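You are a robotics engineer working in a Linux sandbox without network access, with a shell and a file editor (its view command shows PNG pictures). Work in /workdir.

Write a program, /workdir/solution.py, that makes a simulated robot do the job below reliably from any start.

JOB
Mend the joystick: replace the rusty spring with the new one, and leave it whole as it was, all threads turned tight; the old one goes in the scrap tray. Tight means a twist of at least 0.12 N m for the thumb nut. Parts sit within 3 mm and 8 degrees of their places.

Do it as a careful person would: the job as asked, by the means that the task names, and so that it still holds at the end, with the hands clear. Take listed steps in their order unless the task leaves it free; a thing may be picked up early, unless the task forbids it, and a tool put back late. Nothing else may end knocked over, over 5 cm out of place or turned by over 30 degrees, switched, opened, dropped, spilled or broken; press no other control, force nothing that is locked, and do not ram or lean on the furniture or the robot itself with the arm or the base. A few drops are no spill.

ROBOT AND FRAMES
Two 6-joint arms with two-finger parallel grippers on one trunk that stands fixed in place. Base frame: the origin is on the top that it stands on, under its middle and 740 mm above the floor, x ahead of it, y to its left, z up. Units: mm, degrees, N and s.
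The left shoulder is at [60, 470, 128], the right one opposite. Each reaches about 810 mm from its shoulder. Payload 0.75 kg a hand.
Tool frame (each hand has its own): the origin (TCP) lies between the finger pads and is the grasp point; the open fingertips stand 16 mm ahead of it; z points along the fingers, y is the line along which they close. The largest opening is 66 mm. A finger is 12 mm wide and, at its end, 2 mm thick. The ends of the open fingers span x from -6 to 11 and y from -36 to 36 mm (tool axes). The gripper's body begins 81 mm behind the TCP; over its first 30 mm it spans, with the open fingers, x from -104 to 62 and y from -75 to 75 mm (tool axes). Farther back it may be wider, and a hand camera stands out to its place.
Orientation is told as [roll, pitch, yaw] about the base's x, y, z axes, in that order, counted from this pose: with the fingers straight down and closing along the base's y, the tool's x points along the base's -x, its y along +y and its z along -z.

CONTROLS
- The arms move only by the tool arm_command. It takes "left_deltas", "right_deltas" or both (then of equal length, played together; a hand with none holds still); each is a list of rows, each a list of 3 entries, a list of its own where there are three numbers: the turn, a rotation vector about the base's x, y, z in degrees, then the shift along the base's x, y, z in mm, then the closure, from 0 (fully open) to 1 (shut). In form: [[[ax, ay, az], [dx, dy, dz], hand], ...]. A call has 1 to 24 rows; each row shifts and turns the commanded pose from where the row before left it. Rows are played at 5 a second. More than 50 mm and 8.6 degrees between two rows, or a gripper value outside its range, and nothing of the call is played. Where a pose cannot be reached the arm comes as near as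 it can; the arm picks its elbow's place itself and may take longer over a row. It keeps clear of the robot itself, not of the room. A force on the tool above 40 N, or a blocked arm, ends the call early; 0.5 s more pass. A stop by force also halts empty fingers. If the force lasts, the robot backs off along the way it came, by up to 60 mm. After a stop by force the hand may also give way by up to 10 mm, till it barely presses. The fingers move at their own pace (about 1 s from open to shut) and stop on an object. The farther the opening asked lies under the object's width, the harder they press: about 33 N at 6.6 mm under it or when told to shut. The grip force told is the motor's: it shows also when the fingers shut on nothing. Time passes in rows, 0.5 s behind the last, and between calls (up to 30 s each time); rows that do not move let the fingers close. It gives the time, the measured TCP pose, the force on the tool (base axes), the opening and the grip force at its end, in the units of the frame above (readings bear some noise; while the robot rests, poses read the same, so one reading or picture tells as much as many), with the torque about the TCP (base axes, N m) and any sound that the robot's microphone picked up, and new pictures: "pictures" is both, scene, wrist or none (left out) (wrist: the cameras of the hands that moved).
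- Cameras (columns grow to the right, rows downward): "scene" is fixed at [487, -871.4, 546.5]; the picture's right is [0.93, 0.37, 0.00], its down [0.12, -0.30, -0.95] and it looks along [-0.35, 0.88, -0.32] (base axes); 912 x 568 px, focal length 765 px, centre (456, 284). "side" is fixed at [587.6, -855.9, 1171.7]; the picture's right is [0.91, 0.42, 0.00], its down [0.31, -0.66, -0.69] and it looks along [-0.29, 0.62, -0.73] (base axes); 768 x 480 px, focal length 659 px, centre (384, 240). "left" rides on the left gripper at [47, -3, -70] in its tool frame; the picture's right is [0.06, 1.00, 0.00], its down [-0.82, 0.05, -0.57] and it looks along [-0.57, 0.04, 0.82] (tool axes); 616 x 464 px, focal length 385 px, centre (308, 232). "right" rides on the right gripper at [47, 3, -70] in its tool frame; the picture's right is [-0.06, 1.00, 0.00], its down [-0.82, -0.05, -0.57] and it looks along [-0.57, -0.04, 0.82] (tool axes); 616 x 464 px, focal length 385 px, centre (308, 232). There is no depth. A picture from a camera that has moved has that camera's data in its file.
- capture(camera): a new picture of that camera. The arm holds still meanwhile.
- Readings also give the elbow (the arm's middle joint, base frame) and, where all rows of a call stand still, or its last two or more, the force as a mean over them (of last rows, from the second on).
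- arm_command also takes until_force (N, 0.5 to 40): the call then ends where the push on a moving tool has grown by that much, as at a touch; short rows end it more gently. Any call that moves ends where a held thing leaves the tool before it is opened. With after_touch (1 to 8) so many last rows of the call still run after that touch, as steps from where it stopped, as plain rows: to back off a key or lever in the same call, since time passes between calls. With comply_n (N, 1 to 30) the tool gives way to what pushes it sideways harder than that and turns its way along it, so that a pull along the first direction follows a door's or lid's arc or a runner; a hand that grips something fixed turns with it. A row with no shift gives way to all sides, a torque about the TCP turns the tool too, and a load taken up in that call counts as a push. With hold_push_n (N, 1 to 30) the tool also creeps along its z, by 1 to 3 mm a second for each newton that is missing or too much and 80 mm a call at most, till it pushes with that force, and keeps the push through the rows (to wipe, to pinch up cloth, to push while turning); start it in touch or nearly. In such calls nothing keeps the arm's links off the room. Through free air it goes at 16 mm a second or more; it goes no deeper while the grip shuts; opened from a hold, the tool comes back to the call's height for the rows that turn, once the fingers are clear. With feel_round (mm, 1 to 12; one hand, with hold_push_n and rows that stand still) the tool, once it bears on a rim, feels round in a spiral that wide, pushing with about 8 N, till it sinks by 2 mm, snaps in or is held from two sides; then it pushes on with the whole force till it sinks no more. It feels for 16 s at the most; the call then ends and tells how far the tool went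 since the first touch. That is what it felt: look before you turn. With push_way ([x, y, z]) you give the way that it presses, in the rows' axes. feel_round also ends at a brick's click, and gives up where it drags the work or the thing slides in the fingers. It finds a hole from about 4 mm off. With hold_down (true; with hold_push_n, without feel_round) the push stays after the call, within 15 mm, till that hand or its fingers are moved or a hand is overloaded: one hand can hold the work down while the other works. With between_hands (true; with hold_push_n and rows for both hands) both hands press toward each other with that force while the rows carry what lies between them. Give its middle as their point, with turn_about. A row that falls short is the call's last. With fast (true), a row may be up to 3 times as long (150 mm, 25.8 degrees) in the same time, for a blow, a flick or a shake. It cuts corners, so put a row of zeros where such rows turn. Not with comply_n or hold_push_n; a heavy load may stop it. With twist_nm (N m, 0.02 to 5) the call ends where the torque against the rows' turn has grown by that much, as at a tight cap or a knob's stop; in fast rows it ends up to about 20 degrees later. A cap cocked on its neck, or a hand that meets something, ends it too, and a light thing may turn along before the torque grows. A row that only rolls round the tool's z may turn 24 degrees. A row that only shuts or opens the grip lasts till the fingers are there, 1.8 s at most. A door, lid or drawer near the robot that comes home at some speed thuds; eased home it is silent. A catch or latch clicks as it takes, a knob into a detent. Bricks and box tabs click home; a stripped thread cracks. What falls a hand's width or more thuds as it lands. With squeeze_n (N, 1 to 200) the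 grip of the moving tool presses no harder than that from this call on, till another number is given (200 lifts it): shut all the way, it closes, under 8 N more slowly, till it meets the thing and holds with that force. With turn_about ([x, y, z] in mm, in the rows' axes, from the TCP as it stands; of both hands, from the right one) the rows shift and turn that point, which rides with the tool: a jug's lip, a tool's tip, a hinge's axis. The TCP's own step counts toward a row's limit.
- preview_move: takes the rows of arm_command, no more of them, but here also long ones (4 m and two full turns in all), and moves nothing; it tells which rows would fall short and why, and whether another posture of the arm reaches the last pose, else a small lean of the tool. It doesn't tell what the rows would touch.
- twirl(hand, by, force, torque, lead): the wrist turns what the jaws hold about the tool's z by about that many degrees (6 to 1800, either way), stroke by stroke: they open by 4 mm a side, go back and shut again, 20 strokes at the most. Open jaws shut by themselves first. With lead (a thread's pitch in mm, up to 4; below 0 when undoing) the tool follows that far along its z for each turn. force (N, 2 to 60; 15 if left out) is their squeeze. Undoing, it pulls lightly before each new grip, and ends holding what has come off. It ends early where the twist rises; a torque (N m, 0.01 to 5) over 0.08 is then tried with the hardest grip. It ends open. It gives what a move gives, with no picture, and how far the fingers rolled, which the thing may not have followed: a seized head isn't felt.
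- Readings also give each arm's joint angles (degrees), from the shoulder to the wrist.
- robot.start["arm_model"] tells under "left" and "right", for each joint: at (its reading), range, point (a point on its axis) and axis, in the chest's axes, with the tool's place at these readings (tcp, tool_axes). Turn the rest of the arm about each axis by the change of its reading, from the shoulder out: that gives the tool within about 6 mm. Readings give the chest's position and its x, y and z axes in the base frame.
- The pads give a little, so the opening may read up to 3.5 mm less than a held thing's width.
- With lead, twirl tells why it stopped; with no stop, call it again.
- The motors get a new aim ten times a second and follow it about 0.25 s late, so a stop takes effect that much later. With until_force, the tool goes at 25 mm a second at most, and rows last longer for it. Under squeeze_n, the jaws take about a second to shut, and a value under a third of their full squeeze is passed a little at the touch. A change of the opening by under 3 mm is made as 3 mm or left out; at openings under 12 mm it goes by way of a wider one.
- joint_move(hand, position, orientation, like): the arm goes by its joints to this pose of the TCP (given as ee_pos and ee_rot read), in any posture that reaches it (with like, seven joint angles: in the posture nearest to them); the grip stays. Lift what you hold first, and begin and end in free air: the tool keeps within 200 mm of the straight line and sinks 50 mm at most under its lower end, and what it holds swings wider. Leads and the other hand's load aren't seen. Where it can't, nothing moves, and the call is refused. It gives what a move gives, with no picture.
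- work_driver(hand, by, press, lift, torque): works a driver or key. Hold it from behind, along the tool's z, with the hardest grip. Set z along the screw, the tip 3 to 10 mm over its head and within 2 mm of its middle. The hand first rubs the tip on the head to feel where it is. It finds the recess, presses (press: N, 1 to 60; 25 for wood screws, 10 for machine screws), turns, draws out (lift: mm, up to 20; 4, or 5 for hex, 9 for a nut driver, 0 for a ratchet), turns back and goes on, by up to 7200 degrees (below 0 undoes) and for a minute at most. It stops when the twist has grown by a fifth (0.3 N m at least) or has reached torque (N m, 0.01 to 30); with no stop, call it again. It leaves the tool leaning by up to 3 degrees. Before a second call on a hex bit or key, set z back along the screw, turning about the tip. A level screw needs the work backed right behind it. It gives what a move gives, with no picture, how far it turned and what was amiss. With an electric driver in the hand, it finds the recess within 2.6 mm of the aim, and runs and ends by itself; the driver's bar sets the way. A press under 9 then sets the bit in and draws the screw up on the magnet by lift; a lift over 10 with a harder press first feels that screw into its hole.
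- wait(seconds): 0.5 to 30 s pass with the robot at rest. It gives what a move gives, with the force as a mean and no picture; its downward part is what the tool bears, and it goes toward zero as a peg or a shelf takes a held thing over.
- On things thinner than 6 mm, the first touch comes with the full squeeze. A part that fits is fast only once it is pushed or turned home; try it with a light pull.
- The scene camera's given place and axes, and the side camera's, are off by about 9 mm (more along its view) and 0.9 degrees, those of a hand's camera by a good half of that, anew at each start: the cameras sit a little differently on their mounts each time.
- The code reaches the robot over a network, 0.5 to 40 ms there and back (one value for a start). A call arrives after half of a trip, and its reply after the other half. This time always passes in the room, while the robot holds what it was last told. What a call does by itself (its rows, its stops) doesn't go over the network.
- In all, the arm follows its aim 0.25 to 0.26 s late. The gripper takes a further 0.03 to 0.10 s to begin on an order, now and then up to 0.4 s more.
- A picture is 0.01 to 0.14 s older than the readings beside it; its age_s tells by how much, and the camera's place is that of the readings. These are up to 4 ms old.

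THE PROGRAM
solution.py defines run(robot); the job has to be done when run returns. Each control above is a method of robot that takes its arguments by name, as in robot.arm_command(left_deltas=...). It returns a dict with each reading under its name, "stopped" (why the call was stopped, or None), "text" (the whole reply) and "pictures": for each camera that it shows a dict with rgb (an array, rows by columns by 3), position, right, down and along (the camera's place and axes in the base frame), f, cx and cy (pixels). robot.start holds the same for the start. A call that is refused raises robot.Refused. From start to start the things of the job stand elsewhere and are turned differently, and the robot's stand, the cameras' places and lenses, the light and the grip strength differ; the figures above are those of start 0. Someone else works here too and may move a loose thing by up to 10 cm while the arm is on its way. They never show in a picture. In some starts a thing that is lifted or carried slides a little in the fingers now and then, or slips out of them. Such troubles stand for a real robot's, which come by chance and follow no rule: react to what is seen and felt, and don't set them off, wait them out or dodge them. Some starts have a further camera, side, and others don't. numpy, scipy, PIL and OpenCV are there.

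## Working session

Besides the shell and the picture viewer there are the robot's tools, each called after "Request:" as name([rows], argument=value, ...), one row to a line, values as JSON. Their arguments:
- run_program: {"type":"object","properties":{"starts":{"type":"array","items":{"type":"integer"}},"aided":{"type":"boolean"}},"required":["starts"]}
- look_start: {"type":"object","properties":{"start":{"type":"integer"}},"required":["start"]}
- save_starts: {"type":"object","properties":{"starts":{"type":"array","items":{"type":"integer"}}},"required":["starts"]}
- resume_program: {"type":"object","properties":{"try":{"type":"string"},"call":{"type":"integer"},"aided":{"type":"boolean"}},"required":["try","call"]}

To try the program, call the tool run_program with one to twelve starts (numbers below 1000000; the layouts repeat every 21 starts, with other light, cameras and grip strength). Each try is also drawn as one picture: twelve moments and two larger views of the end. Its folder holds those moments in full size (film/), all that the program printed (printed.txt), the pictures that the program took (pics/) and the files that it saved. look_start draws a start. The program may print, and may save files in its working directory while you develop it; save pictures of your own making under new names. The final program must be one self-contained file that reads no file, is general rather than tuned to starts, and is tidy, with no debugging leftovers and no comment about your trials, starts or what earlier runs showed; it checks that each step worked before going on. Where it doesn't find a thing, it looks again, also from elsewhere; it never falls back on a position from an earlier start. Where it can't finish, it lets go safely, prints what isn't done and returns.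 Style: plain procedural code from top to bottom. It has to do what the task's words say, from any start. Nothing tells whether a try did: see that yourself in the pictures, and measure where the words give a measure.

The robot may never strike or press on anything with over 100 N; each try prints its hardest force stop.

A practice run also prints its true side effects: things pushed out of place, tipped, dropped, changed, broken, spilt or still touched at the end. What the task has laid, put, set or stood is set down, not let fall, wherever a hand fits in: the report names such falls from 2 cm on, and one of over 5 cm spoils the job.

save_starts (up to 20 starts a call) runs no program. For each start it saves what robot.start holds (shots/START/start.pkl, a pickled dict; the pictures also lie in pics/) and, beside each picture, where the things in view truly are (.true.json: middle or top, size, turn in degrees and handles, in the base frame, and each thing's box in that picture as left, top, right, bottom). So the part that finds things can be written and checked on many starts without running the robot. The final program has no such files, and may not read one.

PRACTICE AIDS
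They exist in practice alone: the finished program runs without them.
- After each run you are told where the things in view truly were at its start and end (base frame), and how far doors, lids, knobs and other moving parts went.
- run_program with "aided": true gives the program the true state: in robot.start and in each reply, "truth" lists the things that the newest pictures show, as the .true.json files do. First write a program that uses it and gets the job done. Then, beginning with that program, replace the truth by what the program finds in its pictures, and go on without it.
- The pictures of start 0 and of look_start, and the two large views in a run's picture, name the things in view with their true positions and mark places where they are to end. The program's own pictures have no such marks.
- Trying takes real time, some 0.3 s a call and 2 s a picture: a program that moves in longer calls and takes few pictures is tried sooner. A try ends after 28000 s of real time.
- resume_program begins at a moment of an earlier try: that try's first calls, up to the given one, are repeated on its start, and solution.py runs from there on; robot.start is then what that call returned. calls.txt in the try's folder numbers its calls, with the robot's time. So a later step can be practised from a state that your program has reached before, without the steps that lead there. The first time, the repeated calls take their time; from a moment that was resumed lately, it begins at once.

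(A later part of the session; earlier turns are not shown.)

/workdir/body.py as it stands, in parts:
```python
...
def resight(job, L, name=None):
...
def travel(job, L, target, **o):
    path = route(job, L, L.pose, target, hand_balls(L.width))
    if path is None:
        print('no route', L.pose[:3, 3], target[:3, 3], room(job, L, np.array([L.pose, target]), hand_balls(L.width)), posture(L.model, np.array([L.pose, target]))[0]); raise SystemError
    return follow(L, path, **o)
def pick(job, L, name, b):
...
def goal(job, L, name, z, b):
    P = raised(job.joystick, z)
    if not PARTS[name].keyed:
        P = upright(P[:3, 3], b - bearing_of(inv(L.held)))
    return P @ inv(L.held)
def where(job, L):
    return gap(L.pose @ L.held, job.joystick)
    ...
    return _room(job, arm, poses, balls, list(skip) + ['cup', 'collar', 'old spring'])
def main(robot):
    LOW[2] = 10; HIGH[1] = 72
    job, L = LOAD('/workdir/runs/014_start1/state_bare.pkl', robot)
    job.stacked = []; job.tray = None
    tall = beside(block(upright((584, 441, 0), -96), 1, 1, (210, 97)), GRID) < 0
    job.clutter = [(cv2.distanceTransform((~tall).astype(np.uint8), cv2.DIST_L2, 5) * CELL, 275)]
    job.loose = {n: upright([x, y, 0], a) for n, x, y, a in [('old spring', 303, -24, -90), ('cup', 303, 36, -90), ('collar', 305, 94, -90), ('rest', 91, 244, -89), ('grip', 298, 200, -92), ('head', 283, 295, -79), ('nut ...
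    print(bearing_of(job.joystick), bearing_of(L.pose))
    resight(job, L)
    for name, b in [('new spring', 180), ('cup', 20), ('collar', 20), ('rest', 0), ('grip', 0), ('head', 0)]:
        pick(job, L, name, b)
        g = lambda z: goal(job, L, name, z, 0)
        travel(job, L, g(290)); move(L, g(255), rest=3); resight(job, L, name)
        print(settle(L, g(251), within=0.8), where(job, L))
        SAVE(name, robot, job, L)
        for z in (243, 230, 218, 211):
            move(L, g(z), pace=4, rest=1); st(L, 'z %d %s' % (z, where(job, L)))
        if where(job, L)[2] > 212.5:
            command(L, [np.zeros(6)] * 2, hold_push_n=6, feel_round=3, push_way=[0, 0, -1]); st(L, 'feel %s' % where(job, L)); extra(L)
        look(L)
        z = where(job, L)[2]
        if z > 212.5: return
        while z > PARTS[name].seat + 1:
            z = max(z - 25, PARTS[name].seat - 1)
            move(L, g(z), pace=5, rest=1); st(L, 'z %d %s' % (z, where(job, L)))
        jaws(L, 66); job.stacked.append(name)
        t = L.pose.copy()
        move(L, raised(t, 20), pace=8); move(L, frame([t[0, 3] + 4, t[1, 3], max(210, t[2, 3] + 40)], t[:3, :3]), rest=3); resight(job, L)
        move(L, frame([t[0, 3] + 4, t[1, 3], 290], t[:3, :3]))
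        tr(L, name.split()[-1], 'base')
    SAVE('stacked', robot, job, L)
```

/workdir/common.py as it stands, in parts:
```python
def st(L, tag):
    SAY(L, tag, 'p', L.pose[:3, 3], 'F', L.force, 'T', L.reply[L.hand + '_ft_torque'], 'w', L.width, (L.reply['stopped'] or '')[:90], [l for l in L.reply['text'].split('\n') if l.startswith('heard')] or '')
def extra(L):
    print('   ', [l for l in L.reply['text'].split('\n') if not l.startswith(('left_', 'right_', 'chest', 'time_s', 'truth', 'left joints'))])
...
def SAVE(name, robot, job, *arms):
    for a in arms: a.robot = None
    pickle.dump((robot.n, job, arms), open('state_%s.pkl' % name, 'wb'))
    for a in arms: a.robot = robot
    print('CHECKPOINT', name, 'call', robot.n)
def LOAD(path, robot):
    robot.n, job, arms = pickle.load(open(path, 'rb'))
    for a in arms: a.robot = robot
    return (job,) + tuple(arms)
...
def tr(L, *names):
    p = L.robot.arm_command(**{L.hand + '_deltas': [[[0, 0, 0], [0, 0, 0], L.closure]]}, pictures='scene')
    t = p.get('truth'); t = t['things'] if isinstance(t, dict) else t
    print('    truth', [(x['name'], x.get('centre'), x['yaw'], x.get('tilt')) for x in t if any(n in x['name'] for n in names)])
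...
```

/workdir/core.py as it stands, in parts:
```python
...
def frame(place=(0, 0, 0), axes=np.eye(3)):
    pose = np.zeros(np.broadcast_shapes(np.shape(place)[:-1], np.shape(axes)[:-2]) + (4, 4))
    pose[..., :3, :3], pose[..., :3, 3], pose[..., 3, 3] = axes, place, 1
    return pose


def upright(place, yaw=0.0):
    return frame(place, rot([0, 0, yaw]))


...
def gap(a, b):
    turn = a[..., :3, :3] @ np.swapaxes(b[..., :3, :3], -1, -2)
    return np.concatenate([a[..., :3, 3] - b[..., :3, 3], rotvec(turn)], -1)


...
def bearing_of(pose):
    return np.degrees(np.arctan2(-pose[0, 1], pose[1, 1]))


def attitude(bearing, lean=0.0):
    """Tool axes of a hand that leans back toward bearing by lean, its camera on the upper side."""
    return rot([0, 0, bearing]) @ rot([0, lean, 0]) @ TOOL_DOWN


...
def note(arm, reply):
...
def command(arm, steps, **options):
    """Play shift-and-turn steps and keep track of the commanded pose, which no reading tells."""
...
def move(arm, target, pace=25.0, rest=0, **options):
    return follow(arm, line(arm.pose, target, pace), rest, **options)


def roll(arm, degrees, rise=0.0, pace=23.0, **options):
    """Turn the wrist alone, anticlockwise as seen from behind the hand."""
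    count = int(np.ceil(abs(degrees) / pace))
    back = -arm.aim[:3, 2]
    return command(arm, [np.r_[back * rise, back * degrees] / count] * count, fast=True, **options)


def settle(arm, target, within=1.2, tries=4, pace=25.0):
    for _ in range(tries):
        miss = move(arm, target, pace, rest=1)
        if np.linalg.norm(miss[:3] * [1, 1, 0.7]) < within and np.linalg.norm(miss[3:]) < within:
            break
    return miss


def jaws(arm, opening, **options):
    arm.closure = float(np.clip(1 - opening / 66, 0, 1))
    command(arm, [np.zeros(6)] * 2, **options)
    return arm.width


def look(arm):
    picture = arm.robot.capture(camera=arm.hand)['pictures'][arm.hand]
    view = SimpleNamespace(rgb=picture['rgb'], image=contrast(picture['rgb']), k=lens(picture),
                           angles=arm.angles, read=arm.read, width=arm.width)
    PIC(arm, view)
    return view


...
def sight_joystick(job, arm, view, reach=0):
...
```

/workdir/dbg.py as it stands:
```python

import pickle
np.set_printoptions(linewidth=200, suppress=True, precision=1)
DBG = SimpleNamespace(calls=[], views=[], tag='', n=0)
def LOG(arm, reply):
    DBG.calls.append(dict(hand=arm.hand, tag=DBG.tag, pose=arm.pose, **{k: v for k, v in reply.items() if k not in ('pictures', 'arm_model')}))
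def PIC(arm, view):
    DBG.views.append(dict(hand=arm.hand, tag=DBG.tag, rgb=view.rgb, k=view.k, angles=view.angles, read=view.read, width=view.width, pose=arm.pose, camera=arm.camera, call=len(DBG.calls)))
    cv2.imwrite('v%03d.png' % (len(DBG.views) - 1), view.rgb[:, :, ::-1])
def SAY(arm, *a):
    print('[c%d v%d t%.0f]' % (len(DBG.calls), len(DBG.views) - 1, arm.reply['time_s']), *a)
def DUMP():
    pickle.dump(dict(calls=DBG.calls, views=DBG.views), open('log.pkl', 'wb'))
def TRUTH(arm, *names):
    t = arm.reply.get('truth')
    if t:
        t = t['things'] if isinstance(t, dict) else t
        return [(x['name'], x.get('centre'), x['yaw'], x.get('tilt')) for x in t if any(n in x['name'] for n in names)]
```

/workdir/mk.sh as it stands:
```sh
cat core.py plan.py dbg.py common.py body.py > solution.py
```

Request:
resume_program(try="014_start1", call=314, aided=true)

```text
start 1: the program ran to its end; ended at 702 s after 193 calls; force stops 0; side effects: none; picture: runs/022_start1/film.png
truly, at the start (base frame, mm): new spring middle [22.0, 248.0, 15.0], turned -38.0 degrees; spring cup middle [150.0, 100.0, 88.0], turned -90.0 degrees; spacer collar middle [150.0, 100.0, 104.0], turned -90.0 degrees; hand rest middle [150.0, 100.0, 120.0], turned -90.0 degrees; rubber grip middle [150.0, 100.0, 158.0], turned -90.0 degrees; stick head middle [148.0, 100.0, 204.0], turned -90.0 degrees; thumb nut middle [150.0, 100.0, 229.0], turned -90.0 degrees; end cap middle [150.0, 100.0, 246.0], turned -90.0 degrees; rusty spring middle [150.0, 100.0, 65.0], turned -90.0 degrees; scrap top [80.0, -200.0, 4.0], turned -90.0 degrees; pliers middle [453.0, -443.0, 8.0], turned -75.0 degrees; joystick leaflet middle [484.0, 341.0, 133.0], turned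 -96.0 degrees; torch middle [600.0, -400.0, 22.0], turned -100.0 degrees; joystick base middle [150.0, 100.0, 123.0], turned -90.0 degrees
truly, at the end (base frame, mm): new spring middle [150.0, 102.0, 65.0], turned 138.0 degrees; spring cup middle [151.0, 101.0, 88.0], turned -40.0 degrees; spacer collar middle [151.0, 102.0, 104.0], turned -68.0 degrees; hand rest middle [151.0, 102.0, 120.0], turned -89.0 degrees; rubber grip middle [151.0, 101.0, 158.0], turned -89.0 degrees; stick head middle [150.0, 102.0, 204.0], turned -89.0 degrees; thumb nut middle [219.0, 306.0, 8.0], turned -108.0 degrees; end cap middle [174.0, 299.0, 8.0], turned -90.0 degrees; rusty spring middle [305.0, -24.0, 15.0], turned -29.0 degrees; scrap top [80.0, -200.0, 4.0], turned -90.0 degrees; joystick base middle [152.0, 101.0, 123.0], turned -89.0 degrees; pliers middle [453.0, -443.0, 8.0], turned -75.0 degrees; scrap tray middle [80.0, -200.0, 13.0], turned -90.0 degrees; torch middle [600.0, -400.0, 22.0], turned -100.0 degrees
 -0.3  -0.    0.2] p [150.7 101.4 295.6] F [  3.4 -10.6   5.8] T [0.02, 0.05, -0.09] w 28.3  
[c124 v23 t650] z 230 [ -0.   -0.4 230.3  -0.2  -0.    0.1] p [150.6 101.7 282.7] F [ 2.6 -9.8  4.4] T [0.0, 0.01, 0.05] w 28.3  
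[c125 v23 t652] z 218 [ -0.1  -0.2 217.9   0.   -0.   -0.1] p [150.6 101.7 270.3] F [  2.6 -10.1   3.9] T [0.09, 0.0, 0.09] w 28.3  
[c126 v23 t653] z 211 [ -0.3   1.1 211.9  -0.1  -0.   -0.2] p [150.4 103.1 264.3] F [ 2.5 -8.2  4.7] T [0.08, 0.04, -0.01] w 30.2  
[c127 v24 t655] z 186 [ -0.    0.6 186.6   0.    0.1   0.1] p [150.7 102.5 239.1] F [  2.4 -10.4   3.1] T [0.08, 0.04, -0.11] w 30.9  
[c128 v24 t657] z 161 [  0.8  -1.1 177.3  -2.   -0.7   0.4] p [150.9 102.7 229.8] F [ 1.9 -5.4 20.3] T [1.04, 0.23, 0.23] w 31.2  
[c129 v24 t660] z 136 [  0.5   0.1 131.    0.3   0.1  -0.2] p [151.2 101.7 183.5] F [ 1.6 -4.8  7.4] T [-0.2, 0.0, 0.12] w 31.2  
[c130 v24 t660] z 127 [  0.5   0.1 127.4  -0.1  -0.   -0.1] p [151.2 102.2 179.8] F [ 4.4 -9.5 11.1] T [-0.14, -0.07, -0.1] w 31.2  
  resight q 0.67 [-0.  -0.1  0.6 -0.2 -0.1 -0. ]
    truth [('rubber grip', [151.0, 102.0, 158.0], -90.0, 0), ('joystick base', [152.0, 101.0, 123.0], -89.0, 0)]
grasp head 10.99999999999999 45.02262861481191
  see head q 0.94 [ 0.7  1.6  1.7  0.1 -0.1 -0.2]
[ 0.3 -0.5  0.2 -0.2 -0.2  0.1]
[c142 v26 t680] head p [285.  297.7  26.5] F [ 2.6 -2.3  5.2] T [0.21, 0.02, 0.03] w 42.8  
  see head q 0.83 [ 0.3  0.1  1.8 -0.1 -0.2 -0.2]
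  see head q 0.82 [-0.1 -0.   0.3  0.  -0.2 -0. ]
  resight q 0.98 [ 0.1  0.2  0.3 -0.2 -0.  -0.1]
[-0.4 -0.1 -0.1 -0.   0.  -0.1] [  0.4   0.1 251.1   0.   -0.    0.1]
CHECKPOINT head call 495
[c148 v28 t690] z 243 [  0.2   0.3 243.6   0.   -0.   -0.2] p [149.5 102.7 268. ] F [ 2.7 -9.8  4.9] T [0.09, 0.01, 0.07] w 42.8  
[c149 v28 t692] z 230 [ -0.9   0.  229.5  -0.2   0.3  -0. ] p [148.5 102.5 253.9] F [  1.7 -10.4   4.2] T [0.05, 0.07, -0.05] w 42.8  
[c150 v28 t693] z 218 [  0.    0.9 218.2   0.1  -0.    0.1] p [149.3 103.2 242.6] F [  3.3 -10.5   4.9] T [0.07, 0.09, -0.03] w 42.8  
[c151 v28 t694] z 211 [  0.2  -0.3 212.3  -0.4  -0.   -0.1] p [149.5 102.3 236.7] F [ 1.9 -8.1  3.1] T [0.12, -0.04, 0.11] w 42.8  
[c152 v29 t697] z 187 [  0.1  -0.7 187.5  -0.5  -0.2   0.2] p [149.3 101.9 212. ] F [ 0.5 -5.8  1.3] T [-0.04, 0.06, -0.11] w 42.8  
  resight q 0.89 [-0.3 -0.5  0.7 -0.1 -0.1  0.2]
    truth [('stick head', [150.0, 102.0, 204.0], -89.0, 0), ('joystick base', [152.0, 101.0, 123.0], -89.0, 0)]
CHECKPOINT stacked call 507
```

```bash
cd /workdir && cut -c1-260 $(ls -d runs/*|tail -1)/printed.txt | tail -n +25 | head -70
```

```text
grasp cup 20.000000000000004 33.73489596659399
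  see cup q 0.92 [ 0.1  0.5  2.  -0.1  0.1 -0. ]
[-0.3  1.6 -5.1  0.5 -0.   0. ]
[c40 v6 t510] cup p [310.3  38.8  15.3] F [-0.7  0.8 11.6] T [0.11, -0.03, 0.07] w 36.3  
  see cup q 0.92 [ 0.3  0.2  1.8 -0.2  0.3  0. ]
  see cup q 0.88 [-0.   0.   0.  -0.   0.1  0.1]
  resight q 0.89 [ 0.   0.  -0.  -0.   0.   0.1]
[ 0.4 -0.2 -2.   0.1  0.2 -0.2] [ -0.3   0.2 253.   -0.1  -0.2 -20.6]
CHECKPOINT cup call 371
[c48 v8 t523] z 243 [ -0.3   0.3 243.4  -0.2  -0.1 -20.8] p [154.8 101.7 257. ] F [ 2.1 -2.3  3.7] T [0.1, 0.11, 0.04] w 36.3  
[c49 v8 t524] z 230 [  0.8   0.  230.3  -0.   -0.2 -20.9] p [155.9 101.4 243.9] F [ 0.2 -1.9  3.3] T [0.07, 0.11, 0.06] w 36.3  
[c50 v8 t526] z 218 [  0.3   0.7 217.2   0.1  -0.1 -20.9] p [155.4 102.1 230.8] F [ 2.4 -3.1  4.2] T [0.05, 0.1, -0.02] w 36.3  
[c51 v8 t527] z 211 [  0.3   0.7 211.7  -0.1  -0.2 -20.9] p [155.4 102.2 225.3] F [ 0.7 -1.9  3.1] T [0.06, 0.09, 0.03] w 36.3  
[c52 v9 t529] z 186 [ -0.5   0.6 186.2   0.2  -0.1 -20.9] p [154.6 101.9 199.8] F [ 2.4 -3.2  4. ] T [0.12, 0.14, 0.01] w 36.3  
[c53 v9 t531] z 161 [ -0.5  -0.  161.2  -0.1   0.2 -20.7] p [154.7 101.4 174.8] F [ 0.9 -3.   4.4] T [0.12, 0.06, -0.02] w 36.3  
[c54 v9 t532] z 136 [  0.3   0.6 137.3  -0.1   0.1 -20.5] p [155.5 102.1 150.8] F [ 1.4 -4.5  4.3] T [0.08, 0.11, 0.02] w 36.3  
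[c55 v9 t534] z 111 [  0.8   1.  111.    0.    0.  -20.7] p [155.9 102.4 124.5] F [ 2.1 -3.   3.8] T [0.1, 0.13, 0.05] w 36.3  
[c56 v9 t536] z 86 [  0.6   0.4  86.7   0.1  -0.  -20.8] p [155.8 101.8 100.3] F [ 2.9 -3.3  3. ] T [0.12, 0.09, 0.03] w 36.3  
[c57 v9 t537] z 79 [  0.3   0.1  81.3  -0.1  -0.1 -20.7] p [155.4 101.6  94.9] F [ 4.3 -3.8  4.5] T [0.22, 0.07, 0.02] w 36.3  
  resight q 0.88 [ 0.2  0.1  0.7  0.  -0.1 -0.1]
    truth [('spring cup', [151.0, 101.0, 88.0], -40.0, 0), ('joystick base', [152.0, 101.0, 123.0], -89.0, 0)]
grasp collar 20.000000000000004 37.985290390602586
  see collar q 1.00 [-1.9 13.2  0.4  0.   0.  -0. ]
[ 0.2 -0.4  0.  -0.1 -0.2  0. ]
[c71 v11 t558] collar p [311.9 110.1  15.7] F [ 4.2 -5.8  0.6] T [0.14, -0.24, -0.12] w 26.7  
  see collar q 1.00 [ 0.2  0.3  1.4 -0.   0.   0. ]
  see collar q 1.00 [ 0.1 -0.  -0.   0.  -0.3 -0.1]
  resight q 0.82 [-0.3  0.3 -0.1 -0.  -0.  -0.1]
[ 0.5 -0.5 -0.   0.3 -0.   0. ] [ -0.5   0.4 251.   -0.3  -0.  -21.6]
CHECKPOINT collar call 405
[c76 v13 t568] z 243 [ -0.8   0.1 242.3  -0.2   0.1 -21.3] p [155.9 102.  256.6] F [ 3.9 -6.   3.5] T [0.07, 0.08, 0.03] w 26.5  
[c77 v13 t569] z 230 [ -0.1   0.6 231.9  -0.3  -0.3 -21.5] p [156.6 102.5 246.2] F [ 1.2 -2.3  3.8] T [0.06, 0.13, -0.04] w 26.5  
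[c78 v13 t571] z 218 [  0.8   1.1 218.4   0.2  -0.1 -21.6] p [157.5 102.9 232.7] F [ 0.4 -0.8  3.8] T [0.08, 0.1, 0.03] w 26.5  
[c79 v13 t572] z 211 [  0.1   0.1 209.9  -0.   -0.1 -21.3] p [156.8 102.  224.1] F [ 2.  -2.9  2.5] T [0.11, 0.06, -0.01] w 26.5  
[c80 v14 t574] z 184 [  0.   -0.  185.3  -0.2  -0.2 -21.5] p [156.7 101.9 199.6] F [ 2.  -1.7  3.4] T [0.0, 0.04, 0.12] w 26.5  
[c81 v14 t576] z 159 [  0.3   0.  160.5  -0.3  -0.2 -21.5] p [157.  101.9 174.8] F [ 1.8 -3.4  4.2] T [0.1, 0.12, 0.02] w 26.5  
[c82 v14 t578] z 134 [  0.3   0.  134.9   0.   -0.1 -21.2] p [157.  101.9 149.2] F [ 2.8 -2.7  5. ] T [0.06, 0.08, -0.01] w 26.5  
[c83 v14 t580] z 109 [  0.1  -0.3 110.5  -0.2  -0.2 -21.1] p [156.8 101.7 124.8] F [ 3.7 -4.6  4.2] T [0.17, 0.09, -0.01] w 26.5  
[c84 v14 t582] z 95 [  0.7   0.1  96.7  -0.2  -0.1 -21.5] p [157.4 102.  111. ] F [ 4.8 -6.4  7.5] T [0.24, 0.02, -0.01] w 26.5  
  resight q 0.85 [-0.  -0.3  0.6 -0.  -0.1  0.1]
    truth [('spacer collar', [151.0, 102.0, 104.0], -68.0, 0), ('joystick base', [152.0, 101.0, 123.0], -89.0, 0)]
grasp rest 0.9999999999999846 1.5029415540640798
  see rest q 0.83 [-1.   0.8 -0.7  0.  -0.1  0.4]
[-0.6  0.4 -0.9  0.1  0.3  0. ]
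[c95 v16 t601] rest p [ 98.1 244.8  16.8] F [ 2.9 -3.7  4.2] T [0.16, -0.06, -0.11] w 54.7  
  see rest q 0.96 [-0.7  0.2  0.5 -0.1  0.1 -0.1]
  see rest q 0.97 [-0.  -0.  -0.1  0.   0.1  0.1]
  resight q 0.93 [ 0.9 -0.3 -0.  -0.  -0.   0.3]
[ 0.6  0.5 -0.1  0.3  0.1 -0. ] [ -0.5  -0.6 251.1  -0.3  -0.1   0. ]
CHECKPOINT rest call 435
[c100 v18 t611] z 243 [  0.7  -0.2 244.2  -0.3  -0.2   0. ] p [158.1 101.3 260.7] F [ 2.3 -4.9  3.1] T [0.06, 0.08, -0.01] w 54.7  
[c101 v18 t612] z 230 [ -0.1   0.6 231.9  -0.2  -0.   -0.1] p [157.3 102.1 248.3] F [ 1.3 -1.1  2.5] T [0.04, -0.07, 0.14] w 54.7  
[c102 v18 t614] z 218 [ -0.    0.9 217.4  -0.2  -0.3   0.1] p [157.4 102.4 233.9] F [ 2.1 -3.   3.3] T [0.07, 0.1, 0.01] w 54.7  
[c103 v18 t615] z 211 [ -0.3   0.7 211.7   0.1   0.2  -0.1] p [157.3 102.2 228.1] F [ 1.2 -1.3  3.3] T [0.05, 0.09, 0.05] w 54.7  
[c104 v19 t617] z 186 [ -0.4   0.7 186.5  -0.2  -0.1   0.4] p [157.  102.3 202.9] F [ 1.4 -0.7  4. ] T [0.03, 0.11, -0.04] w 54.7  
[c105 v19 t618] z 161 [ -0.6   0.7 160.8   0.2   0.1   0.3] p [156.9 102.1 177.2] F [ 1.2 -1.9  3.8] T [0.01, 0.08, 0.07] w 54.7  
[c106 v19 t620] z 136 [ -0.7   0.6 136.6  -0.2  -0.3  -0.2] p [156.7 102.  153.1] F [ 2.4 -3.   2.9] T [0.07, 0.1, 0.03] w 54.7  
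[c107 v19 t622] z 111 [ -0.7   0.5 112.4  -0.1   0.3  -0. ] p [156.9 102.  128.8] F [ 1.6 -3.7  6.3] T [0.13, -0.03, -0.02] w 54.7  
  resight q 0.76 [-0.7  0.2  0.7 -0.  -0.1 -0.3]
    truth [('hand rest', [151.0, 102.0, 120.0], -89.0, 0), ('joystick base', [152.0, 101.0, 123.0], -89.0, 0)]
grasp grip -2.0000000000000067 39.87743685002478
  see grip q 0.92 [-0.5  1.8  0.4  0.5  0.1  0.7]
[-0.9  0.3 -0.8  0.3  0.2  0.4]
[c118 v21 t639] grip p [300.5 201.1  53.8] F [ 0.3 -2.7  4.1] T [0.12, 0.14, 0.06] w 28.3  
  see grip q 0.52 [0.2 1.9 1.3 1.  0.  0.1]
  see grip q 0.52 [-0.1  0.2  0.1  0.2 -0.   0.3]
  resight q 0.94 [-0.2  1.   0.3 -0.2 -0.  -0.1]
[-0.1  0.4 -0.   0.3  0.1  0.2] [  0.2  -0.6 251.   -0.3  -0.1  -0.2]
CHECKPOINT grip call 464
[c123 v23 t649] z 243 [  0.   -0.8 243.1  -0.3  -0.    0.2] p [150.7 101.4 295.6] F [  3.4 -10.6   5.8] T [0.02, 0.05, -0.09] w 28.3  
```

```bash
cd /workdir && python - <<'E'
s=open('body.py').read()
s=s[:s.index("def main(robot):")]+'''def main(robot):
    job, L = LOAD('/workdir/runs/022_start1/state_stacked.pkl', robot)
    name = 'nut'
    pick(job, L, name, 0)
    g = lambda z: goal(job, L, name, z, 0)
    travel(job, L, g(290)); move(L, g(255), rest=3); resight(job, L, name)
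    print(settle(L, g(250), within=0.8), where(job, L))
    for z in (243, 235, 228, 225):
        move(L, g(z), pace=4, rest=1); st(L, 'z %d %s' % (z, where(job, L)))
    jaws(L, 40); tr(L, 'nut', 'base')
    SAVE('nut_on', robot, job, L)
    for k in range(9):
        roll(L, 85 - (bearing_of(L.pose) if k == 0 else b))
        b = 85
        print(settle(L, frame(job.joystick[:3, 3] + [0, 0, 244.5 - 0.6 * k], attitude(85)), within=1))
        jaws(L, 0); st(L, 'closed')
        a0 = L.angles[5]
        command(L, [np.r_[0, 0, -0.9, 0, 0, -320] / 24] * 24, twist_nm=0.16); st(L, 'turned %.0f' % (L.angles[5] - a0))
        b = 85 + (L.angles[5] - a0) * -1 * np.sign(L.angles[5] - a0) * 1
        stopped = L.reply['stopped']; extra(L)
        if stopped: SAVE('tight%d' % k, robot, job, L)
        jaws(L, 40); tr(L, 'nut', 'base')
        if stopped and k > 5: break
'''
open('body.py','w').write(s)
E
sh mk.sh
```

```text
(no output)
```

Request:
resume_program(try="022_start1", call=507, aided=true)

```text
start 1: the program ran to its end; ended at 841 s after 81 calls; force stops 0; side effects: none; picture: runs/023_start1/film.png
truly, at the start (base frame, mm): new spring middle [22.0, 248.0, 15.0], turned -38.0 degrees; spring cup middle [150.0, 100.0, 88.0], turned -90.0 degrees; spacer collar middle [150.0, 100.0, 104.0], turned -90.0 degrees; hand rest middle [150.0, 100.0, 120.0], turned -90.0 degrees; rubber grip middle [150.0, 100.0, 158.0], turned -90.0 degrees; stick head middle [148.0, 100.0, 204.0], turned -90.0 degrees; thumb nut middle [150.0, 100.0, 229.0], turned -90.0 degrees; end cap middle [150.0, 100.0, 246.0], turned -90.0 degrees; rusty spring middle [150.0, 100.0, 65.0], turned -90.0 degrees; scrap top [80.0, -200.0, 4.0], turned -90.0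 degrees; pliers middle [453.0, -443.0, 8.0], turned -75.0 degrees; joystick leaflet middle [484.0, 341.0, 133.0], turned -96.0 degrees; torch middle [600.0, -400.0, 22.0], turned -100.0 degrees; joystick base middle [150.0, 100.0, 123.0], turned -90.0 degrees
truly, at the end (base frame, mm): new spring middle [149.0, 103.0, 65.0], turned 136.0 degrees; spring cup middle [150.0, 102.0, 88.0], turned -45.0 degrees; spacer collar middle [151.0, 103.0, 104.0], turned -53.0 degrees; hand rest middle [150.0, 103.0, 120.0], turned -94.0 degrees; rubber grip middle [150.0, 102.0, 158.0], turned -95.0 degrees; stick head middle [149.0, 103.0, 204.0], turned -94.0 degrees; thumb nut middle [151.0, 102.0, 229.0], turned -113.0 degrees; end cap middle [174.0, 299.0, 8.0], turned -90.0 degrees; rusty spring middle [305.0, -24.0, 15.0], turned -29.0 degrees; scrap top [80.0, -200.0, 4.0], turned -90.0 degrees; joystick base middle [151.0, 102.0, 123.0], turned -94.0 degrees; pliers middle [453.0, -443.0, 8.0], turned -75.0 degrees; scrap tray middle [80.0, -200.0, 13.0], turned -90.0 degrees; torch middle [600.0, -400.0, 22.0], turned -100.0 degrees
2, 0.01] w 19.5  
[c25 v2 t743] turned -318 p [147.1 101.2 244.8] F [-0.3 -3.7  3.6] T [0.22, -0.07, 0.11] w 19.5  
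    []
    truth [('thumb nut', [151.0, 101.0, 234.0], -70.0, 0), ('joystick base', [151.0, 101.0, 123.0], -89.0, 0)]
[ 0.4 -0.  -0.3  0.   0.2 -0.4]
[c30 v2 t752] closed p [147.4 102.4 243.7] F [-3.4  7.5 -0.6] T [-0.11, -0.1, 0.1] w 19.7  
[c31 v2 t758] turned -319 p [146.8 101.9 243.2] F [-0.3 -3.6  4.2] T [0.28, -0.07, 0.13] w 19.6  
    []
    truth [('thumb nut', [151.0, 101.0, 233.0], -36.0, 0), ('joystick base', [151.0, 101.0, 123.0], -89.0, 0)]
[-0.2 -0.2  0.3 -0.  -0.  -0.1]
[c38 v2 t768] closed p [147.3 102.  242.7] F [-1.2  3.9  0.1] T [0.01, 0.12, 0.11] w 19.7  
[c39 v2 t774] turned -319 p [146.9 101.5 243.1] F [ 0.9 -4.5  5.3] T [0.25, -0.13, 0.11] w 20.0  
    []
    truth [('thumb nut', [151.0, 101.0, 232.0], 4.0, 0), ('joystick base', [151.0, 101.0, 123.0], -89.0, 0)]
[-0.2 -1.6  0.1 -0.1  0.2  0. ]
[c46 v2 t784] closed p [147.5 104.5 242.6] F [ 2.  -6.4  1.7] T [0.06, 0.1, -0.08] w 19.5  
[c47 v2 t792] turned -318 p [145.2 107.8 242.4] F [-1.  -2.8  3.9] T [0.28, -0.07, 0.13] w 19.6  
    []
    truth [('thumb nut', [151.0, 106.0, 231.0], 49.0, 0), ('joystick base', [151.0, 106.0, 123.0], -95.0, 0)]
[-0.4  0.2 -0.2 -0.1 -0.  -0. ]
[c53 v2 t801] closed p [146.8 103.4 242. ] F [ 2.5 -6.8  3.6] T [0.03, 0.07, -0.08] w 19.5  
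[c54 v2 t808] turned -318 p [148.2 103.4 242.3] F [ 2.8 -8.7  4.1] T [0.12, -0.11, 0.1] w 19.5  
    []
    truth [('thumb nut', [151.0, 106.0, 230.0], 85.0, 0), ('joystick base', [151.0, 106.0, 123.0], -95.0, 0)]
[-0.3  0.2 -1.   0.1  0.1 -0. ]
[c60 v2 t818] closed p [146.7 103.5 241.8] F [ 1.5 -5.4  0.3] T [0.07, -0.02, 0.05] w 19.6  
[c61 v2 t823] turned -319 p [148.4 103.1 241.7] F [ 3.7 -9.8  3.8] T [0.14, -0.1, 0.12] w 19.3  
    []
    truth [('thumb nut', [151.0, 106.0, 229.0], 126.0, 0), ('joystick base', [151.0, 106.0, 123.0], -95.0, 0)]
[-0.6  0.1  0.   0.3 -0.3  0.3]
[c68 v2 t834] closed p [146.4 102.2 240.8] F [-0.2 -3.3 -0.2] T [0.0, 0.19, 0.01] w 19.3  
[c69 v2 t839] turned -246 p [149.7 103.2 241.2] F [ 0.3  4.6 -0.4] T [-0.33, 0.03, -0.34] w 19.5 stopped in row 20 (left hand): the torque grew by the amount asked; the commanded pose is  
    ['stopped in row 20 (left hand): the torque grew by the amount asked; the commanded pose is now the measured one']
CHECKPOINT tight6 call 586
    truth [('thumb nut', [151.0, 102.0, 229.0], -113.0, 0), ('joystick base', [151.0, 102.0, 123.0], -94.0, 0)]
```

```bash
cd /workdir && cut -c1-260 $(ls -d runs/*|tail -1)/printed.txt | head -42
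```

```text
grasp nut -0.0 29.850324926550606
  see nut q 0.63 [-2.4  0.9  0.7  0.1  0.1 -0. ]
[ 0.1  0.2  0.5 -0.1 -0.1  0.1]
[c7 v0 t714] nut p [215.2 307.8  19.5] F [ 1.8 -3.5 -0.6] T [-0.07, -0.09, 0.06] w 19.3  
  see nut q 0.81 [-0.3  0.2  1.4 -0.2 -0.2 -0. ]
  see nut q 0.98 [-0.7 -0.1  0.9 -0.5  0.3  0.2]
  resight q 0.92 [-0.2  0.2  0.7 -0.1 -0.  -0. ]
[-0.2  0.5 -0.1 -0.1 -0.  -0.1] [  0.2  -0.4 250.1   0.1   0.   -0.4]
[c14 v2 t726] z 243 [  0.1  -0.9 243.8  -0.4   0.   -0.3] p [147.1 101.4 261. ] F [ 1.3 -7.3  4.3] T [0.09, 0.09, 0.04] w 19.3  
[c15 v2 t727] z 235 [ -0.2  -0.6 233.6   0.    0.1  -0.7] p [147.  101.5 250.7] F [ 1.6 -8.7  4.8] T [0.09, -0.05, 0.09] w 19.3  
[c16 v2 t729] z 228 [ -0.2  -0.6 228.4   0.   -0.2  -0.4] p [146.8 101.5 245.5] F [ 2.1 -9.5  5.6] T [0.24, 0.14, -0.07] w 19.3  
[c17 v2 t730] z 225 [ -0.1  -0.6 228.3  -0.3  -0.2  -0.5] p [146.9 101.6 245.5] F [ 1.5 -9.2  8. ] T [0.29, -0.01, 0.09] w 19.3  
    truth [('thumb nut', [151.0, 101.0, 235.0], -106.0, 0), ('joystick base', [151.0, 101.0, 123.0], -89.0, 0)]
CHECKPOINT nut_on call 529
[-0.  -0.2 -0.2  0.1  0.2  0. ]
[c24 v2 t738] closed p [147.1 101.7 244.8] F [-1.2  2.6  0.6] T [-0.03, -0.02, 0.01] w 19.5  
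[c25 v2 t743] turned -318 p [147.1 101.2 244.8] F [-0.3 -3.7  3.6] T [0.22, -0.07, 0.11] w 19.5  
    []
    truth [('thumb nut', [151.0, 101.0, 234.0], -70.0, 0), ('joystick base', [151.0, 101.0, 123.0], -89.0, 0)]
[ 0.4 -0.  -0.3  0.   0.2 -0.4]
[c30 v2 t752] closed p [147.4 102.4 243.7] F [-3.4  7.5 -0.6] T [-0.11, -0.1, 0.1] w 19.7  
[c31 v2 t758] turned -319 p [146.8 101.9 243.2] F [-0.3 -3.6  4.2] T [0.28, -0.07, 0.13] w 19.6  
    []
    truth [('thumb nut', [151.0, 101.0, 233.0], -36.0, 0), ('joystick base', [151.0, 101.0, 123.0], -89.0, 0)]
[-0.2 -0.2  0.3 -0.  -0.  -0.1]
[c38 v2 t768] closed p [147.3 102.  242.7] F [-1.2  3.9  0.1] T [0.01, 0.12, 0.11] w 19.7  
[c39 v2 t774] turned -319 p [146.9 101.5 243.1] F [ 0.9 -4.5  5.3] T [0.25, -0.13, 0.11] w 20.0  
    []
    truth [('thumb nut', [151.0, 101.0, 232.0], 4.0, 0), ('joystick base', [151.0, 101.0, 123.0], -89.0, 0)]
[-0.2 -1.6  0.1 -0.1  0.2  0. ]
[c46 v2 t784] closed p [147.5 104.5 242.6] F [ 2.  -6.4  1.7] T [0.06, 0.1, -0.08] w 19.5  
[c47 v2 t792] turned -318 p [145.2 107.8 242.4] F [-1.  -2.8  3.9] T [0.28, -0.07, 0.13] w 19.6  
    []
    truth [('thumb nut', [151.0, 106.0, 231.0], 49.0, 0), ('joystick base', [151.0, 106.0, 123.0], -95.0, 0)]
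[-0.4  0.2 -0.2 -0.1 -0.  -0. ]
[c53 v2 t801] closed p [146.8 103.4 242. ] F [ 2.5 -6.8  3.6] T [0.03, 0.07, -0.08] w 19.5  
[c54 v2 t808] turned -318 p [148.2 103.4 242.3] F [ 2.8 -8.7  4.1] T [0.12, -0.11, 0.1] w 19.5  
    []
    truth [('thumb nut', [151.0, 106.0, 230.0], 85.0, 0), ('joystick base', [151.0, 106.0, 123.0], -95.0, 0)]
[-0.3  0.2 -1.   0.1  0.1 -0. ]
[c60 v2 t818] closed p [146.7 103.5 241.8] F [ 1.5 -5.4  0.3] T [0.07, -0.02, 0.05] w 19.6  
[c61 v2 t823] turned -319 p [148.4 103.1 241.7] F [ 3.7 -9.8  3.8] T [0.14, -0.1, 0.12] w 19.3  
```

```bash
cd /workdir && python - <<'E'
s=open('body.py').read()
s=s[:s.index("def main(robot):")]+'''def main(robot):
    job, L = LOAD('/workdir/runs/023_start1/state_tight6.pkl', robot)
    for k in range(14):
        command(L, [np.r_[0, 0, 0, 0, 0, -2.0], np.zeros(6), np.zeros(6), np.zeros(6)])
        print('j6 %.1f lead %.1f' % (L.angles[5], gap(L.aim, L.read)[5]), L.reply['left_ft_torque'], L.force, L.width, end=''); tr(L, 'nut', 'base')
        if 'heard' in L.reply['text']: extra(L)
    for k in range(5):
        command(L, [np.r_[0, 0, 0, 0, 0, 2.0], np.zeros(6), np.zeros(6), np.zeros(6)])
        print('j6 %.1f lead %.1f' % (L.angles[5], gap(L.aim, L.read)[5]), L.reply['left_ft_torque'], L.force, L.width, end=''); tr(L, 'nut', 'base')
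'''
open('body.py','w').write(s)
E
sh mk.sh
```

```text
(no output)
```

Request:
resume_program(try="023_start1", call=586, aided=true)

```text
start 1: the program ran to its end; ended at 879 s after 38 calls; force stops 0; side effects: fs nut is still touched; picture: runs/024_start1/film.png
truly, at the start (base frame, mm): new spring middle [22.0, 248.0, 15.0], turned -38.0 degrees; spring cup middle [150.0, 100.0, 88.0], turned -90.0 degrees; spacer collar middle [150.0, 100.0, 104.0], turned -90.0 degrees; hand rest middle [150.0, 100.0, 120.0], turned -90.0 degrees; rubber grip middle [150.0, 100.0, 158.0], turned -90.0 degrees; stick head middle [148.0, 100.0, 204.0], turned -90.0 degrees; thumb nut middle [150.0, 100.0, 229.0], turned -90.0 degrees; end cap middle [150.0, 100.0, 246.0], turned -90.0 degrees; rusty spring middle [150.0, 100.0, 65.0], turned -90.0 degrees; scrap top [80.0, -200.0, 4.0], turned -90.0 degrees; pliers middle [453.0, -443.0, 8.0], turned -75.0 degrees; joystick leaflet middle [484.0, 341.0, 133.0], turned -96.0 degrees; torch middle [600.0, -400.0, 22.0], turned -100.0 degrees; joystick base middle [150.0, 100.0, 123.0], turned -90.0 degrees
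truly, at the end (base frame, mm): new spring middle [149.0, 103.0, 65.0], turned 136.0 degrees; spring cup middle [150.0, 102.0, 88.0], turned -45.0 degrees; spacer collar middle [151.0, 103.0, 104.0], turned -53.0 degrees; hand rest middle [150.0, 103.0, 120.0], turned -94.0 degrees; rubber grip middle [150.0, 103.0, 158.0], turned -95.0 degrees; stick head middle [149.0, 103.0, 204.0], turned -94.0 degrees; thumb nut middle [151.0, 102.0, 229.0], turned -113.0 degrees; end cap middle [174.0, 299.0, 8.0], turned -90.0 degrees; rusty spring middle [305.0, -24.0, 15.0], turned -29.0 degrees; scrap top [80.0, -200.0, 4.0], turned -90.0 degrees; joystick base middle [151.0, 102.0, 123.0], turned -94.0 degrees; pliers middle [453.0, -443.0, 8.0], turned -75.0 degrees; scrap tray middle [80.0, -200.0, 13.0], turned -90.0 degrees; torch middle [600.0, -400.0, 22.0], turned -100.0 degrees
102.0, 229.0], -113.0, 0), ('joystick base', [151.0, 102.0, 123.0], -94.0, 0)]
j6 -97.9 lead -1.5 [-0.21, 0.0, 0.14] [ 1.7 -2.9  2.6] 18.8    truth [('thumb nut', [151.0, 102.0, 229.0], -113.0, 0), ('joystick base', [151.0, 102.0, 123.0], -94.0, 0)]
j6 -100.0 lead -1.4 [-0.02, 0.06, 0.07] [ 2.6 -4.3  2.5] 18.5    truth [('thumb nut', [151.0, 102.0, 229.0], -113.0, 0), ('joystick base', [151.0, 102.0, 123.0], -94.0, 0)]
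j6 -102.0 lead -1.5 [0.03, -0.12, 0.2] [ 2.  -6.1  4.2] 18.3    truth [('thumb nut', [151.0, 102.0, 229.0], -113.0, 0), ('joystick base', [151.0, 102.0, 123.0], -94.0, 0)]
j6 -103.6 lead -1.9 [-0.14, 0.1, 0.24] [ 2.2 -5.3  2.6] 18.3    truth [('thumb nut', [151.0, 102.0, 229.0], -113.0, 0), ('joystick base', [151.0, 102.0, 123.0], -94.0, 0)]
j6 -105.9 lead -1.6 [-0.06, 0.09, 0.09] [ 2.5 -6.8  4. ] 18.1    truth [('thumb nut', [151.0, 102.0, 229.0], -113.0, 0), ('joystick base', [151.0, 102.0, 123.0], -94.0, 0)]
j6 -107.9 lead -1.5 [0.03, 0.08, 0.26] [ 3.2 -9.3  5.6] 18.1    truth [('thumb nut', [151.0, 102.0, 229.0], -113.0, 0), ('joystick base', [151.0, 102.0, 123.0], -94.0, 0)]
j6 -109.9 lead -1.6 [0.06, -0.08, 0.25] [ 3.2 -9.5  5.4] 17.8    truth [('thumb nut', [151.0, 102.0, 229.0], -113.0, 0), ('joystick base', [151.0, 102.0, 123.0], -94.0, 0)]
j6 -111.5 lead -2.0 [-0.04, 0.09, 0.29] [ 3.  -8.1  6.1] 17.8    truth [('thumb nut', [151.0, 102.0, 229.0], -113.0, 0), ('joystick base', [151.0, 102.0, 123.0], -94.0, 0)]
j6 -113.6 lead -1.9 [0.01, 0.01, 0.34] [ 2.8 -7.3  3.6] 17.6    truth [('thumb nut', [151.0, 102.0, 229.0], -113.0, 0), ('joystick base', [151.0, 102.0, 123.0], -94.0, 0)]
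j6 -113.0 lead -0.5 [-0.13, 0.11, -0.22] [ 3.6 -3.9  0. ] 17.6    truth [('thumb nut', [151.0, 102.0, 229.0], -113.0, 0), ('joystick base', [151.0, 102.0, 123.0], -94.0, 0)]
j6 -111.1 lead -0.4 [-0.24, 0.07, -0.32] [ 3.2 -2.   0.5] 17.5    truth [('thumb nut', [151.0, 102.0, 229.0], -112.0, 0), ('joystick base', [151.0, 102.0, 123.0], -94.0, 0)]
j6 -108.3 lead -1.4 [-0.2, 0.05, -0.06] [ 3.3 -2.7  0.4] 16.9    truth [('thumb nut', [151.0, 102.0, 229.0], -113.0, 0), ('joystick base', [151.0, 102.0, 123.0], -94.0, 0)]
j6 -106.7 lead -1.0 [-0.25, 0.01, -0.09] [ 3.6 -1.2 -0.3] 16.7    truth [('thumb nut', [151.0, 102.0, 229.0], -113.0, 0), ('joystick base', [151.0, 102.0, 123.0], -94.0, 0)]
j6 -104.8 lead -0.9 [-0.15, -0.12, -0.04] [ 2.5 -3.6  1.1] 16.2    truth [('thumb nut', [151.0, 102.0, 229.0], -113.0, 0), ('joystick base', [151.0, 102.0, 123.0], -94.0, 0)]
```

```bash
cd /workdir && cut -c1-260 $(ls -d runs/*|tail -1)/printed.txt | head -3; ls runs/023_start1
```

```text
j6 -88.0 lead -1.4 [-0.13, -0.08, 0.3] [ 0.3 -1.8  1.2] 19.5    truth [('thumb nut', [151.0, 102.0, 229.0], -113.0, 0), ('joystick base', [151.0, 102.0, 123.0], -94.0, 0)]
j6 -90.0 lead -1.4 [-0.27, -0.07, 0.2] [-0.3 -1.3  2.3] 19.3    truth [('thumb nut', [151.0, 102.0, 229.0], -113.0, 0), ('joystick base', [151.0, 102.0, 123.0], -94.0, 0)]
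j6 -92.2 lead -1.1 [-0.22, -0.06, 0.15] [1.  0.  0.7] 19.0    truth [('thumb nut', [151.0, 102.0, 229.0], -113.0, 0), ('joystick base', [151.0, 102.0, 123.0], -94.0, 0)]
calls.txt
film
film.png
log.pkl
o000.png
o001.png
o002.png
pics
printed.txt
solution.py
state_nut_on.pkl
state_tight6.pkl
v000.png
v001.png
v002.png
```

```bash
cd /workdir && python - <<'E'
s=open('body.py').read()
s=s[:s.index("def main(robot):")]+'''def main(robot):
    job, L = LOAD('/workdir/runs/023_start1/state_tight6.pkl', robot)
    def again():
        jaws(L, 40)
        settle(L, frame(job.joystick[:3, 3] + [0, 0, 240], attitude(0)), within=1)
        v = look(L); pose, q, _ = sight_joystick(job, L, v); J = L.pose @ L.camera @ pose @ frame([0, 0, 230]); job.joystick = upright([J[0, 3], J[1, 3], 0], bearing_of(J))
        print(q, J[:3, 3], settle(L, frame(job.joystick[:3, 3] + [0, 0, 240], attitude(0)), within=0.8)); jaws(L, 0)
    for t, step in ((0.16, 4), (0.22, 4), (0.3, 4), (0.22, 10), (0.3, 10)):
        again(); a0 = L.angles[5]
        command(L, [np.r_[0, 0, 0, 0, 0, -step]] * (60 // step), twist_nm=t); st(L, 'twist %s step %s turned %.0f' % (t, step, L.angles[5] - a0)); tr(L, 'nut', 'base')
    for t in (0.16, 0.25):
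        again()
        note(L, robot.twirl(hand='left', by=90, force=30, torque=t, lead=1)); extra(L); L.aim = L.read.copy(); L.closure = 1 - L.width / 66; st(L, 'twirl'); tr(L, 'nut', 'base')
'''
open('body.py','w').write(s)
E
sh mk.sh
```

```text
(no output)
```

Request:
resume_program(try="023_start1", call=586, aided=true)

```text
start 1: the program ran to its end; ended at 977 s after 71 calls; force stops 0; side effects: none; picture: runs/025_start1/film.png
truly, at the start (base frame, mm): new spring middle [22.0, 248.0, 15.0], turned -38.0 degrees; spring cup middle [150.0, 100.0, 88.0], turned -90.0 degrees; spacer collar middle [150.0, 100.0, 104.0], turned -90.0 degrees; hand rest middle [150.0, 100.0, 120.0], turned -90.0 degrees; rubber grip middle [150.0, 100.0, 158.0], turned -90.0 degrees; stick head middle [148.0, 100.0, 204.0], turned -90.0 degrees; thumb nut middle [150.0, 100.0, 229.0], turned -90.0 degrees; end cap middle [150.0, 100.0, 246.0], turned -90.0 degrees; rusty spring middle [150.0, 100.0, 65.0], turned -90.0 degrees; scrap top [80.0, -200.0, 4.0], turned -90.0 degrees; pliers middle [453.0, -443.0, 8.0], turned -75.0 degrees; joystick leaflet middle [484.0, 341.0, 133.0], turned -96.0 degrees; torch middle [600.0, -400.0, 22.0], turned -100.0 degrees; joystick base middle [150.0, 100.0, 123.0], turned -90.0 degrees
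truly, at the end (base frame, mm): new spring middle [151.0, 102.0, 65.0], turned 134.0 degrees; spring cup middle [152.0, 101.0, 88.0], turned -47.0 degrees; spacer collar middle [153.0, 102.0, 104.0], turned -54.0 degrees; hand rest middle [153.0, 101.0, 120.0], turned -91.0 degrees; rubber grip middle [153.0, 101.0, 158.0], turned -92.0 degrees; stick head middle [151.0, 101.0, 204.0], turned -92.0 degrees; thumb nut middle [153.0, 101.0, 229.0], turned -116.0 degrees; end cap middle [174.0, 299.0, 8.0], turned -90.0 degrees; rusty spring middle [305.0, -24.0, 15.0], turned -29.0 degrees; scrap top [80.0, -200.0, 4.0], turned -90.0 degrees; joystick base middle [153.0, 101.0, 123.0], turned -98.0 degrees; pliers middle [453.0, -443.0, 8.0], turned -75.0 degrees; scrap tray middle [80.0, -200.0, 13.0], turned -90.0 degrees; torch middle [600.0, -400.0, 22.0], turned -100.0 degrees
02.7 239.6] F [-1.4  3.1  0.1] T [-0.08, -0.12, -0.3] w 19.3 stopped in row 3 (left hand): the torque grew by the amount asked; the commanded pose is n 
    truth [('thumb nut', [151.0, 102.0, 229.0], -113.0, 0), ('joystick base', [151.0, 102.0, 123.0], -94.0, 0)]
0.6635514018691588 [146.9 102.5 230.9] [-0.1 -0.2  0.1 -0.  -0.1  0.2]
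[c16 v1 t862] twist 0.22 step 4 turned -12 p [146.  102.8 240.1] F [-0.5  3.5  0.7] T [-0.04, -0.09, -0.24] w 19.5 stopped in row 4 (left hand): the torque grew by the amount asked; the commanded pose is n 
    truth [('thumb nut', [151.0, 102.0, 229.0], -113.0, 0), ('joystick base', [151.0, 102.0, 123.0], -94.0, 0)]
0.6461538461538462 [147.1 102.8 230.6] [-0.7  1.6 -0.6  0.3  0.3 -0. ]
[c25 v2 t877] twist 0.3 step 4 turned -60 p [143.4 109.2 240.9] F [-4.8 14.5 -0.7] T [-0.08, -0.16, 0.3] w 16.9  
    truth [('thumb nut', [151.0, 101.0, 229.0], -113.0, 0), ('joystick base', [151.0, 101.0, 123.0], -95.0, 0)]
0.6158536585365854 [147.7 102.1 231.1] [ 0.   0.1 -0.4  0.1  0.1 -0. ]
[c34 v3 t889] twist 0.22 step 10 turned -14 p [148.  102.  240.6] F [0.7 2.4 1.1] T [-0.07, -0.01, -0.24] w 19.6 stopped in row 3 (left hand): the torque grew by the amount asked; the commanded pose is n 
    truth [('thumb nut', [151.0, 102.0, 229.0], -113.0, 0), ('joystick base', [151.0, 102.0, 123.0], -95.0, 0)]
0.6165644171779141 [147.3 102.4 231. ] [-0.2 -0.3  0.8 -0.2 -0.1  0.2]
[c42 v4 t901] twist 0.3 step 10 turned -60 p [146.  106.5 239.4] F [-3.1 11.9  0.3] T [0.1, 0.03, 0.29] w 16.9  
    truth [('thumb nut', [154.0, 99.0, 229.0], -115.0, 0), ('joystick base', [154.0, 99.0, 123.0], -97.0, 0)]
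0.2610062893081761 [147.1 102.5 230.2] [-0.1  0.  -0.1  0.2 -0.4  0.3]
    ['fingers rolled: 22.0', 'strokes: 2', 'stopped: the twist at the wrist rose to the torque asked for']
[c50 v5 t928] twirl p [145.  106.1 239.9] F [ 0.3 -1.3  1.3] T [0.08, 0.0, -0.08] w 50.5 the twist at the wrist rose to the torque asked for 
    truth [('thumb nut', [153.0, 101.0, 229.0], -116.0, 0), ('joystick base', [153.0, 101.0, 123.0], -98.0, 0)]
0.2795031055900621 [147.2 102.8 230. ] [ 0.4 -0.1  0.9 -0.1 -0.  -0. ]
    ['fingers rolled: 12.0', 'strokes: 2', 'stopped: the twist at the wrist rose to the torque asked for']
[c57 v6 t976] twirl p [148.   99.7 236.9] F [-0.5  2.1 -1.8] T [-0.04, -0.03, -0.1] w 65.8 the twist at the wrist rose to the torque asked for 
    truth [('thumb nut', [153.0, 101.0, 229.0], -116.0, 0), ('joystick base', [153.0, 101.0, 123.0], -98.0, 0)]
```

```bash
cd /workdir && python - <<'E'
s=open('body.py').read()
s=s[:s.index("    for t, step in")]+'''    job.stacked.append('nut')
    def probe():
        for t in (0.06, 0.1, 0.13, 0.16, 0.2, 0.25):
            again(); a0 = L.angles[5]
            command(L, [np.r_[0, 0, 0, 0, 0, 3]] * 10, twist_nm=t); st(L, 'undo %s turned %.0f' % (t, L.angles[5] - a0)); tr(L, 'nut', 'base')
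            if not L.reply['stopped']: break
    probe()
    for t in (0.08, 0.22):
        again(); a0 = L.angles[5]
        command(L, [np.r_[0, 0, 0, 0, 0, -4]] * 20, twist_nm=t); st(L, 'TIGHTEN %s turned %.0f' % (t, L.angles[5] - a0)); tr(L, 'nut', 'base')
        probe()
'''
s=s.replace("print(q, J[:3, 3], settle(L, frame(job.joystick[:3, 3] + [0, 0, 240], attitude(0)), within=0.8))","settle(L, frame(job.joystick[:3, 3] + [0, 0, 241], attitude(0)), within=0.8)")
open('body.py','w').write(s)
E
sed -i "s/(L.reply\['stopped'\] or '')\[:90\]/(L.reply['stopped'] or '')[:60]/" common.py; sh mk.sh
```

```text
(no output)
```

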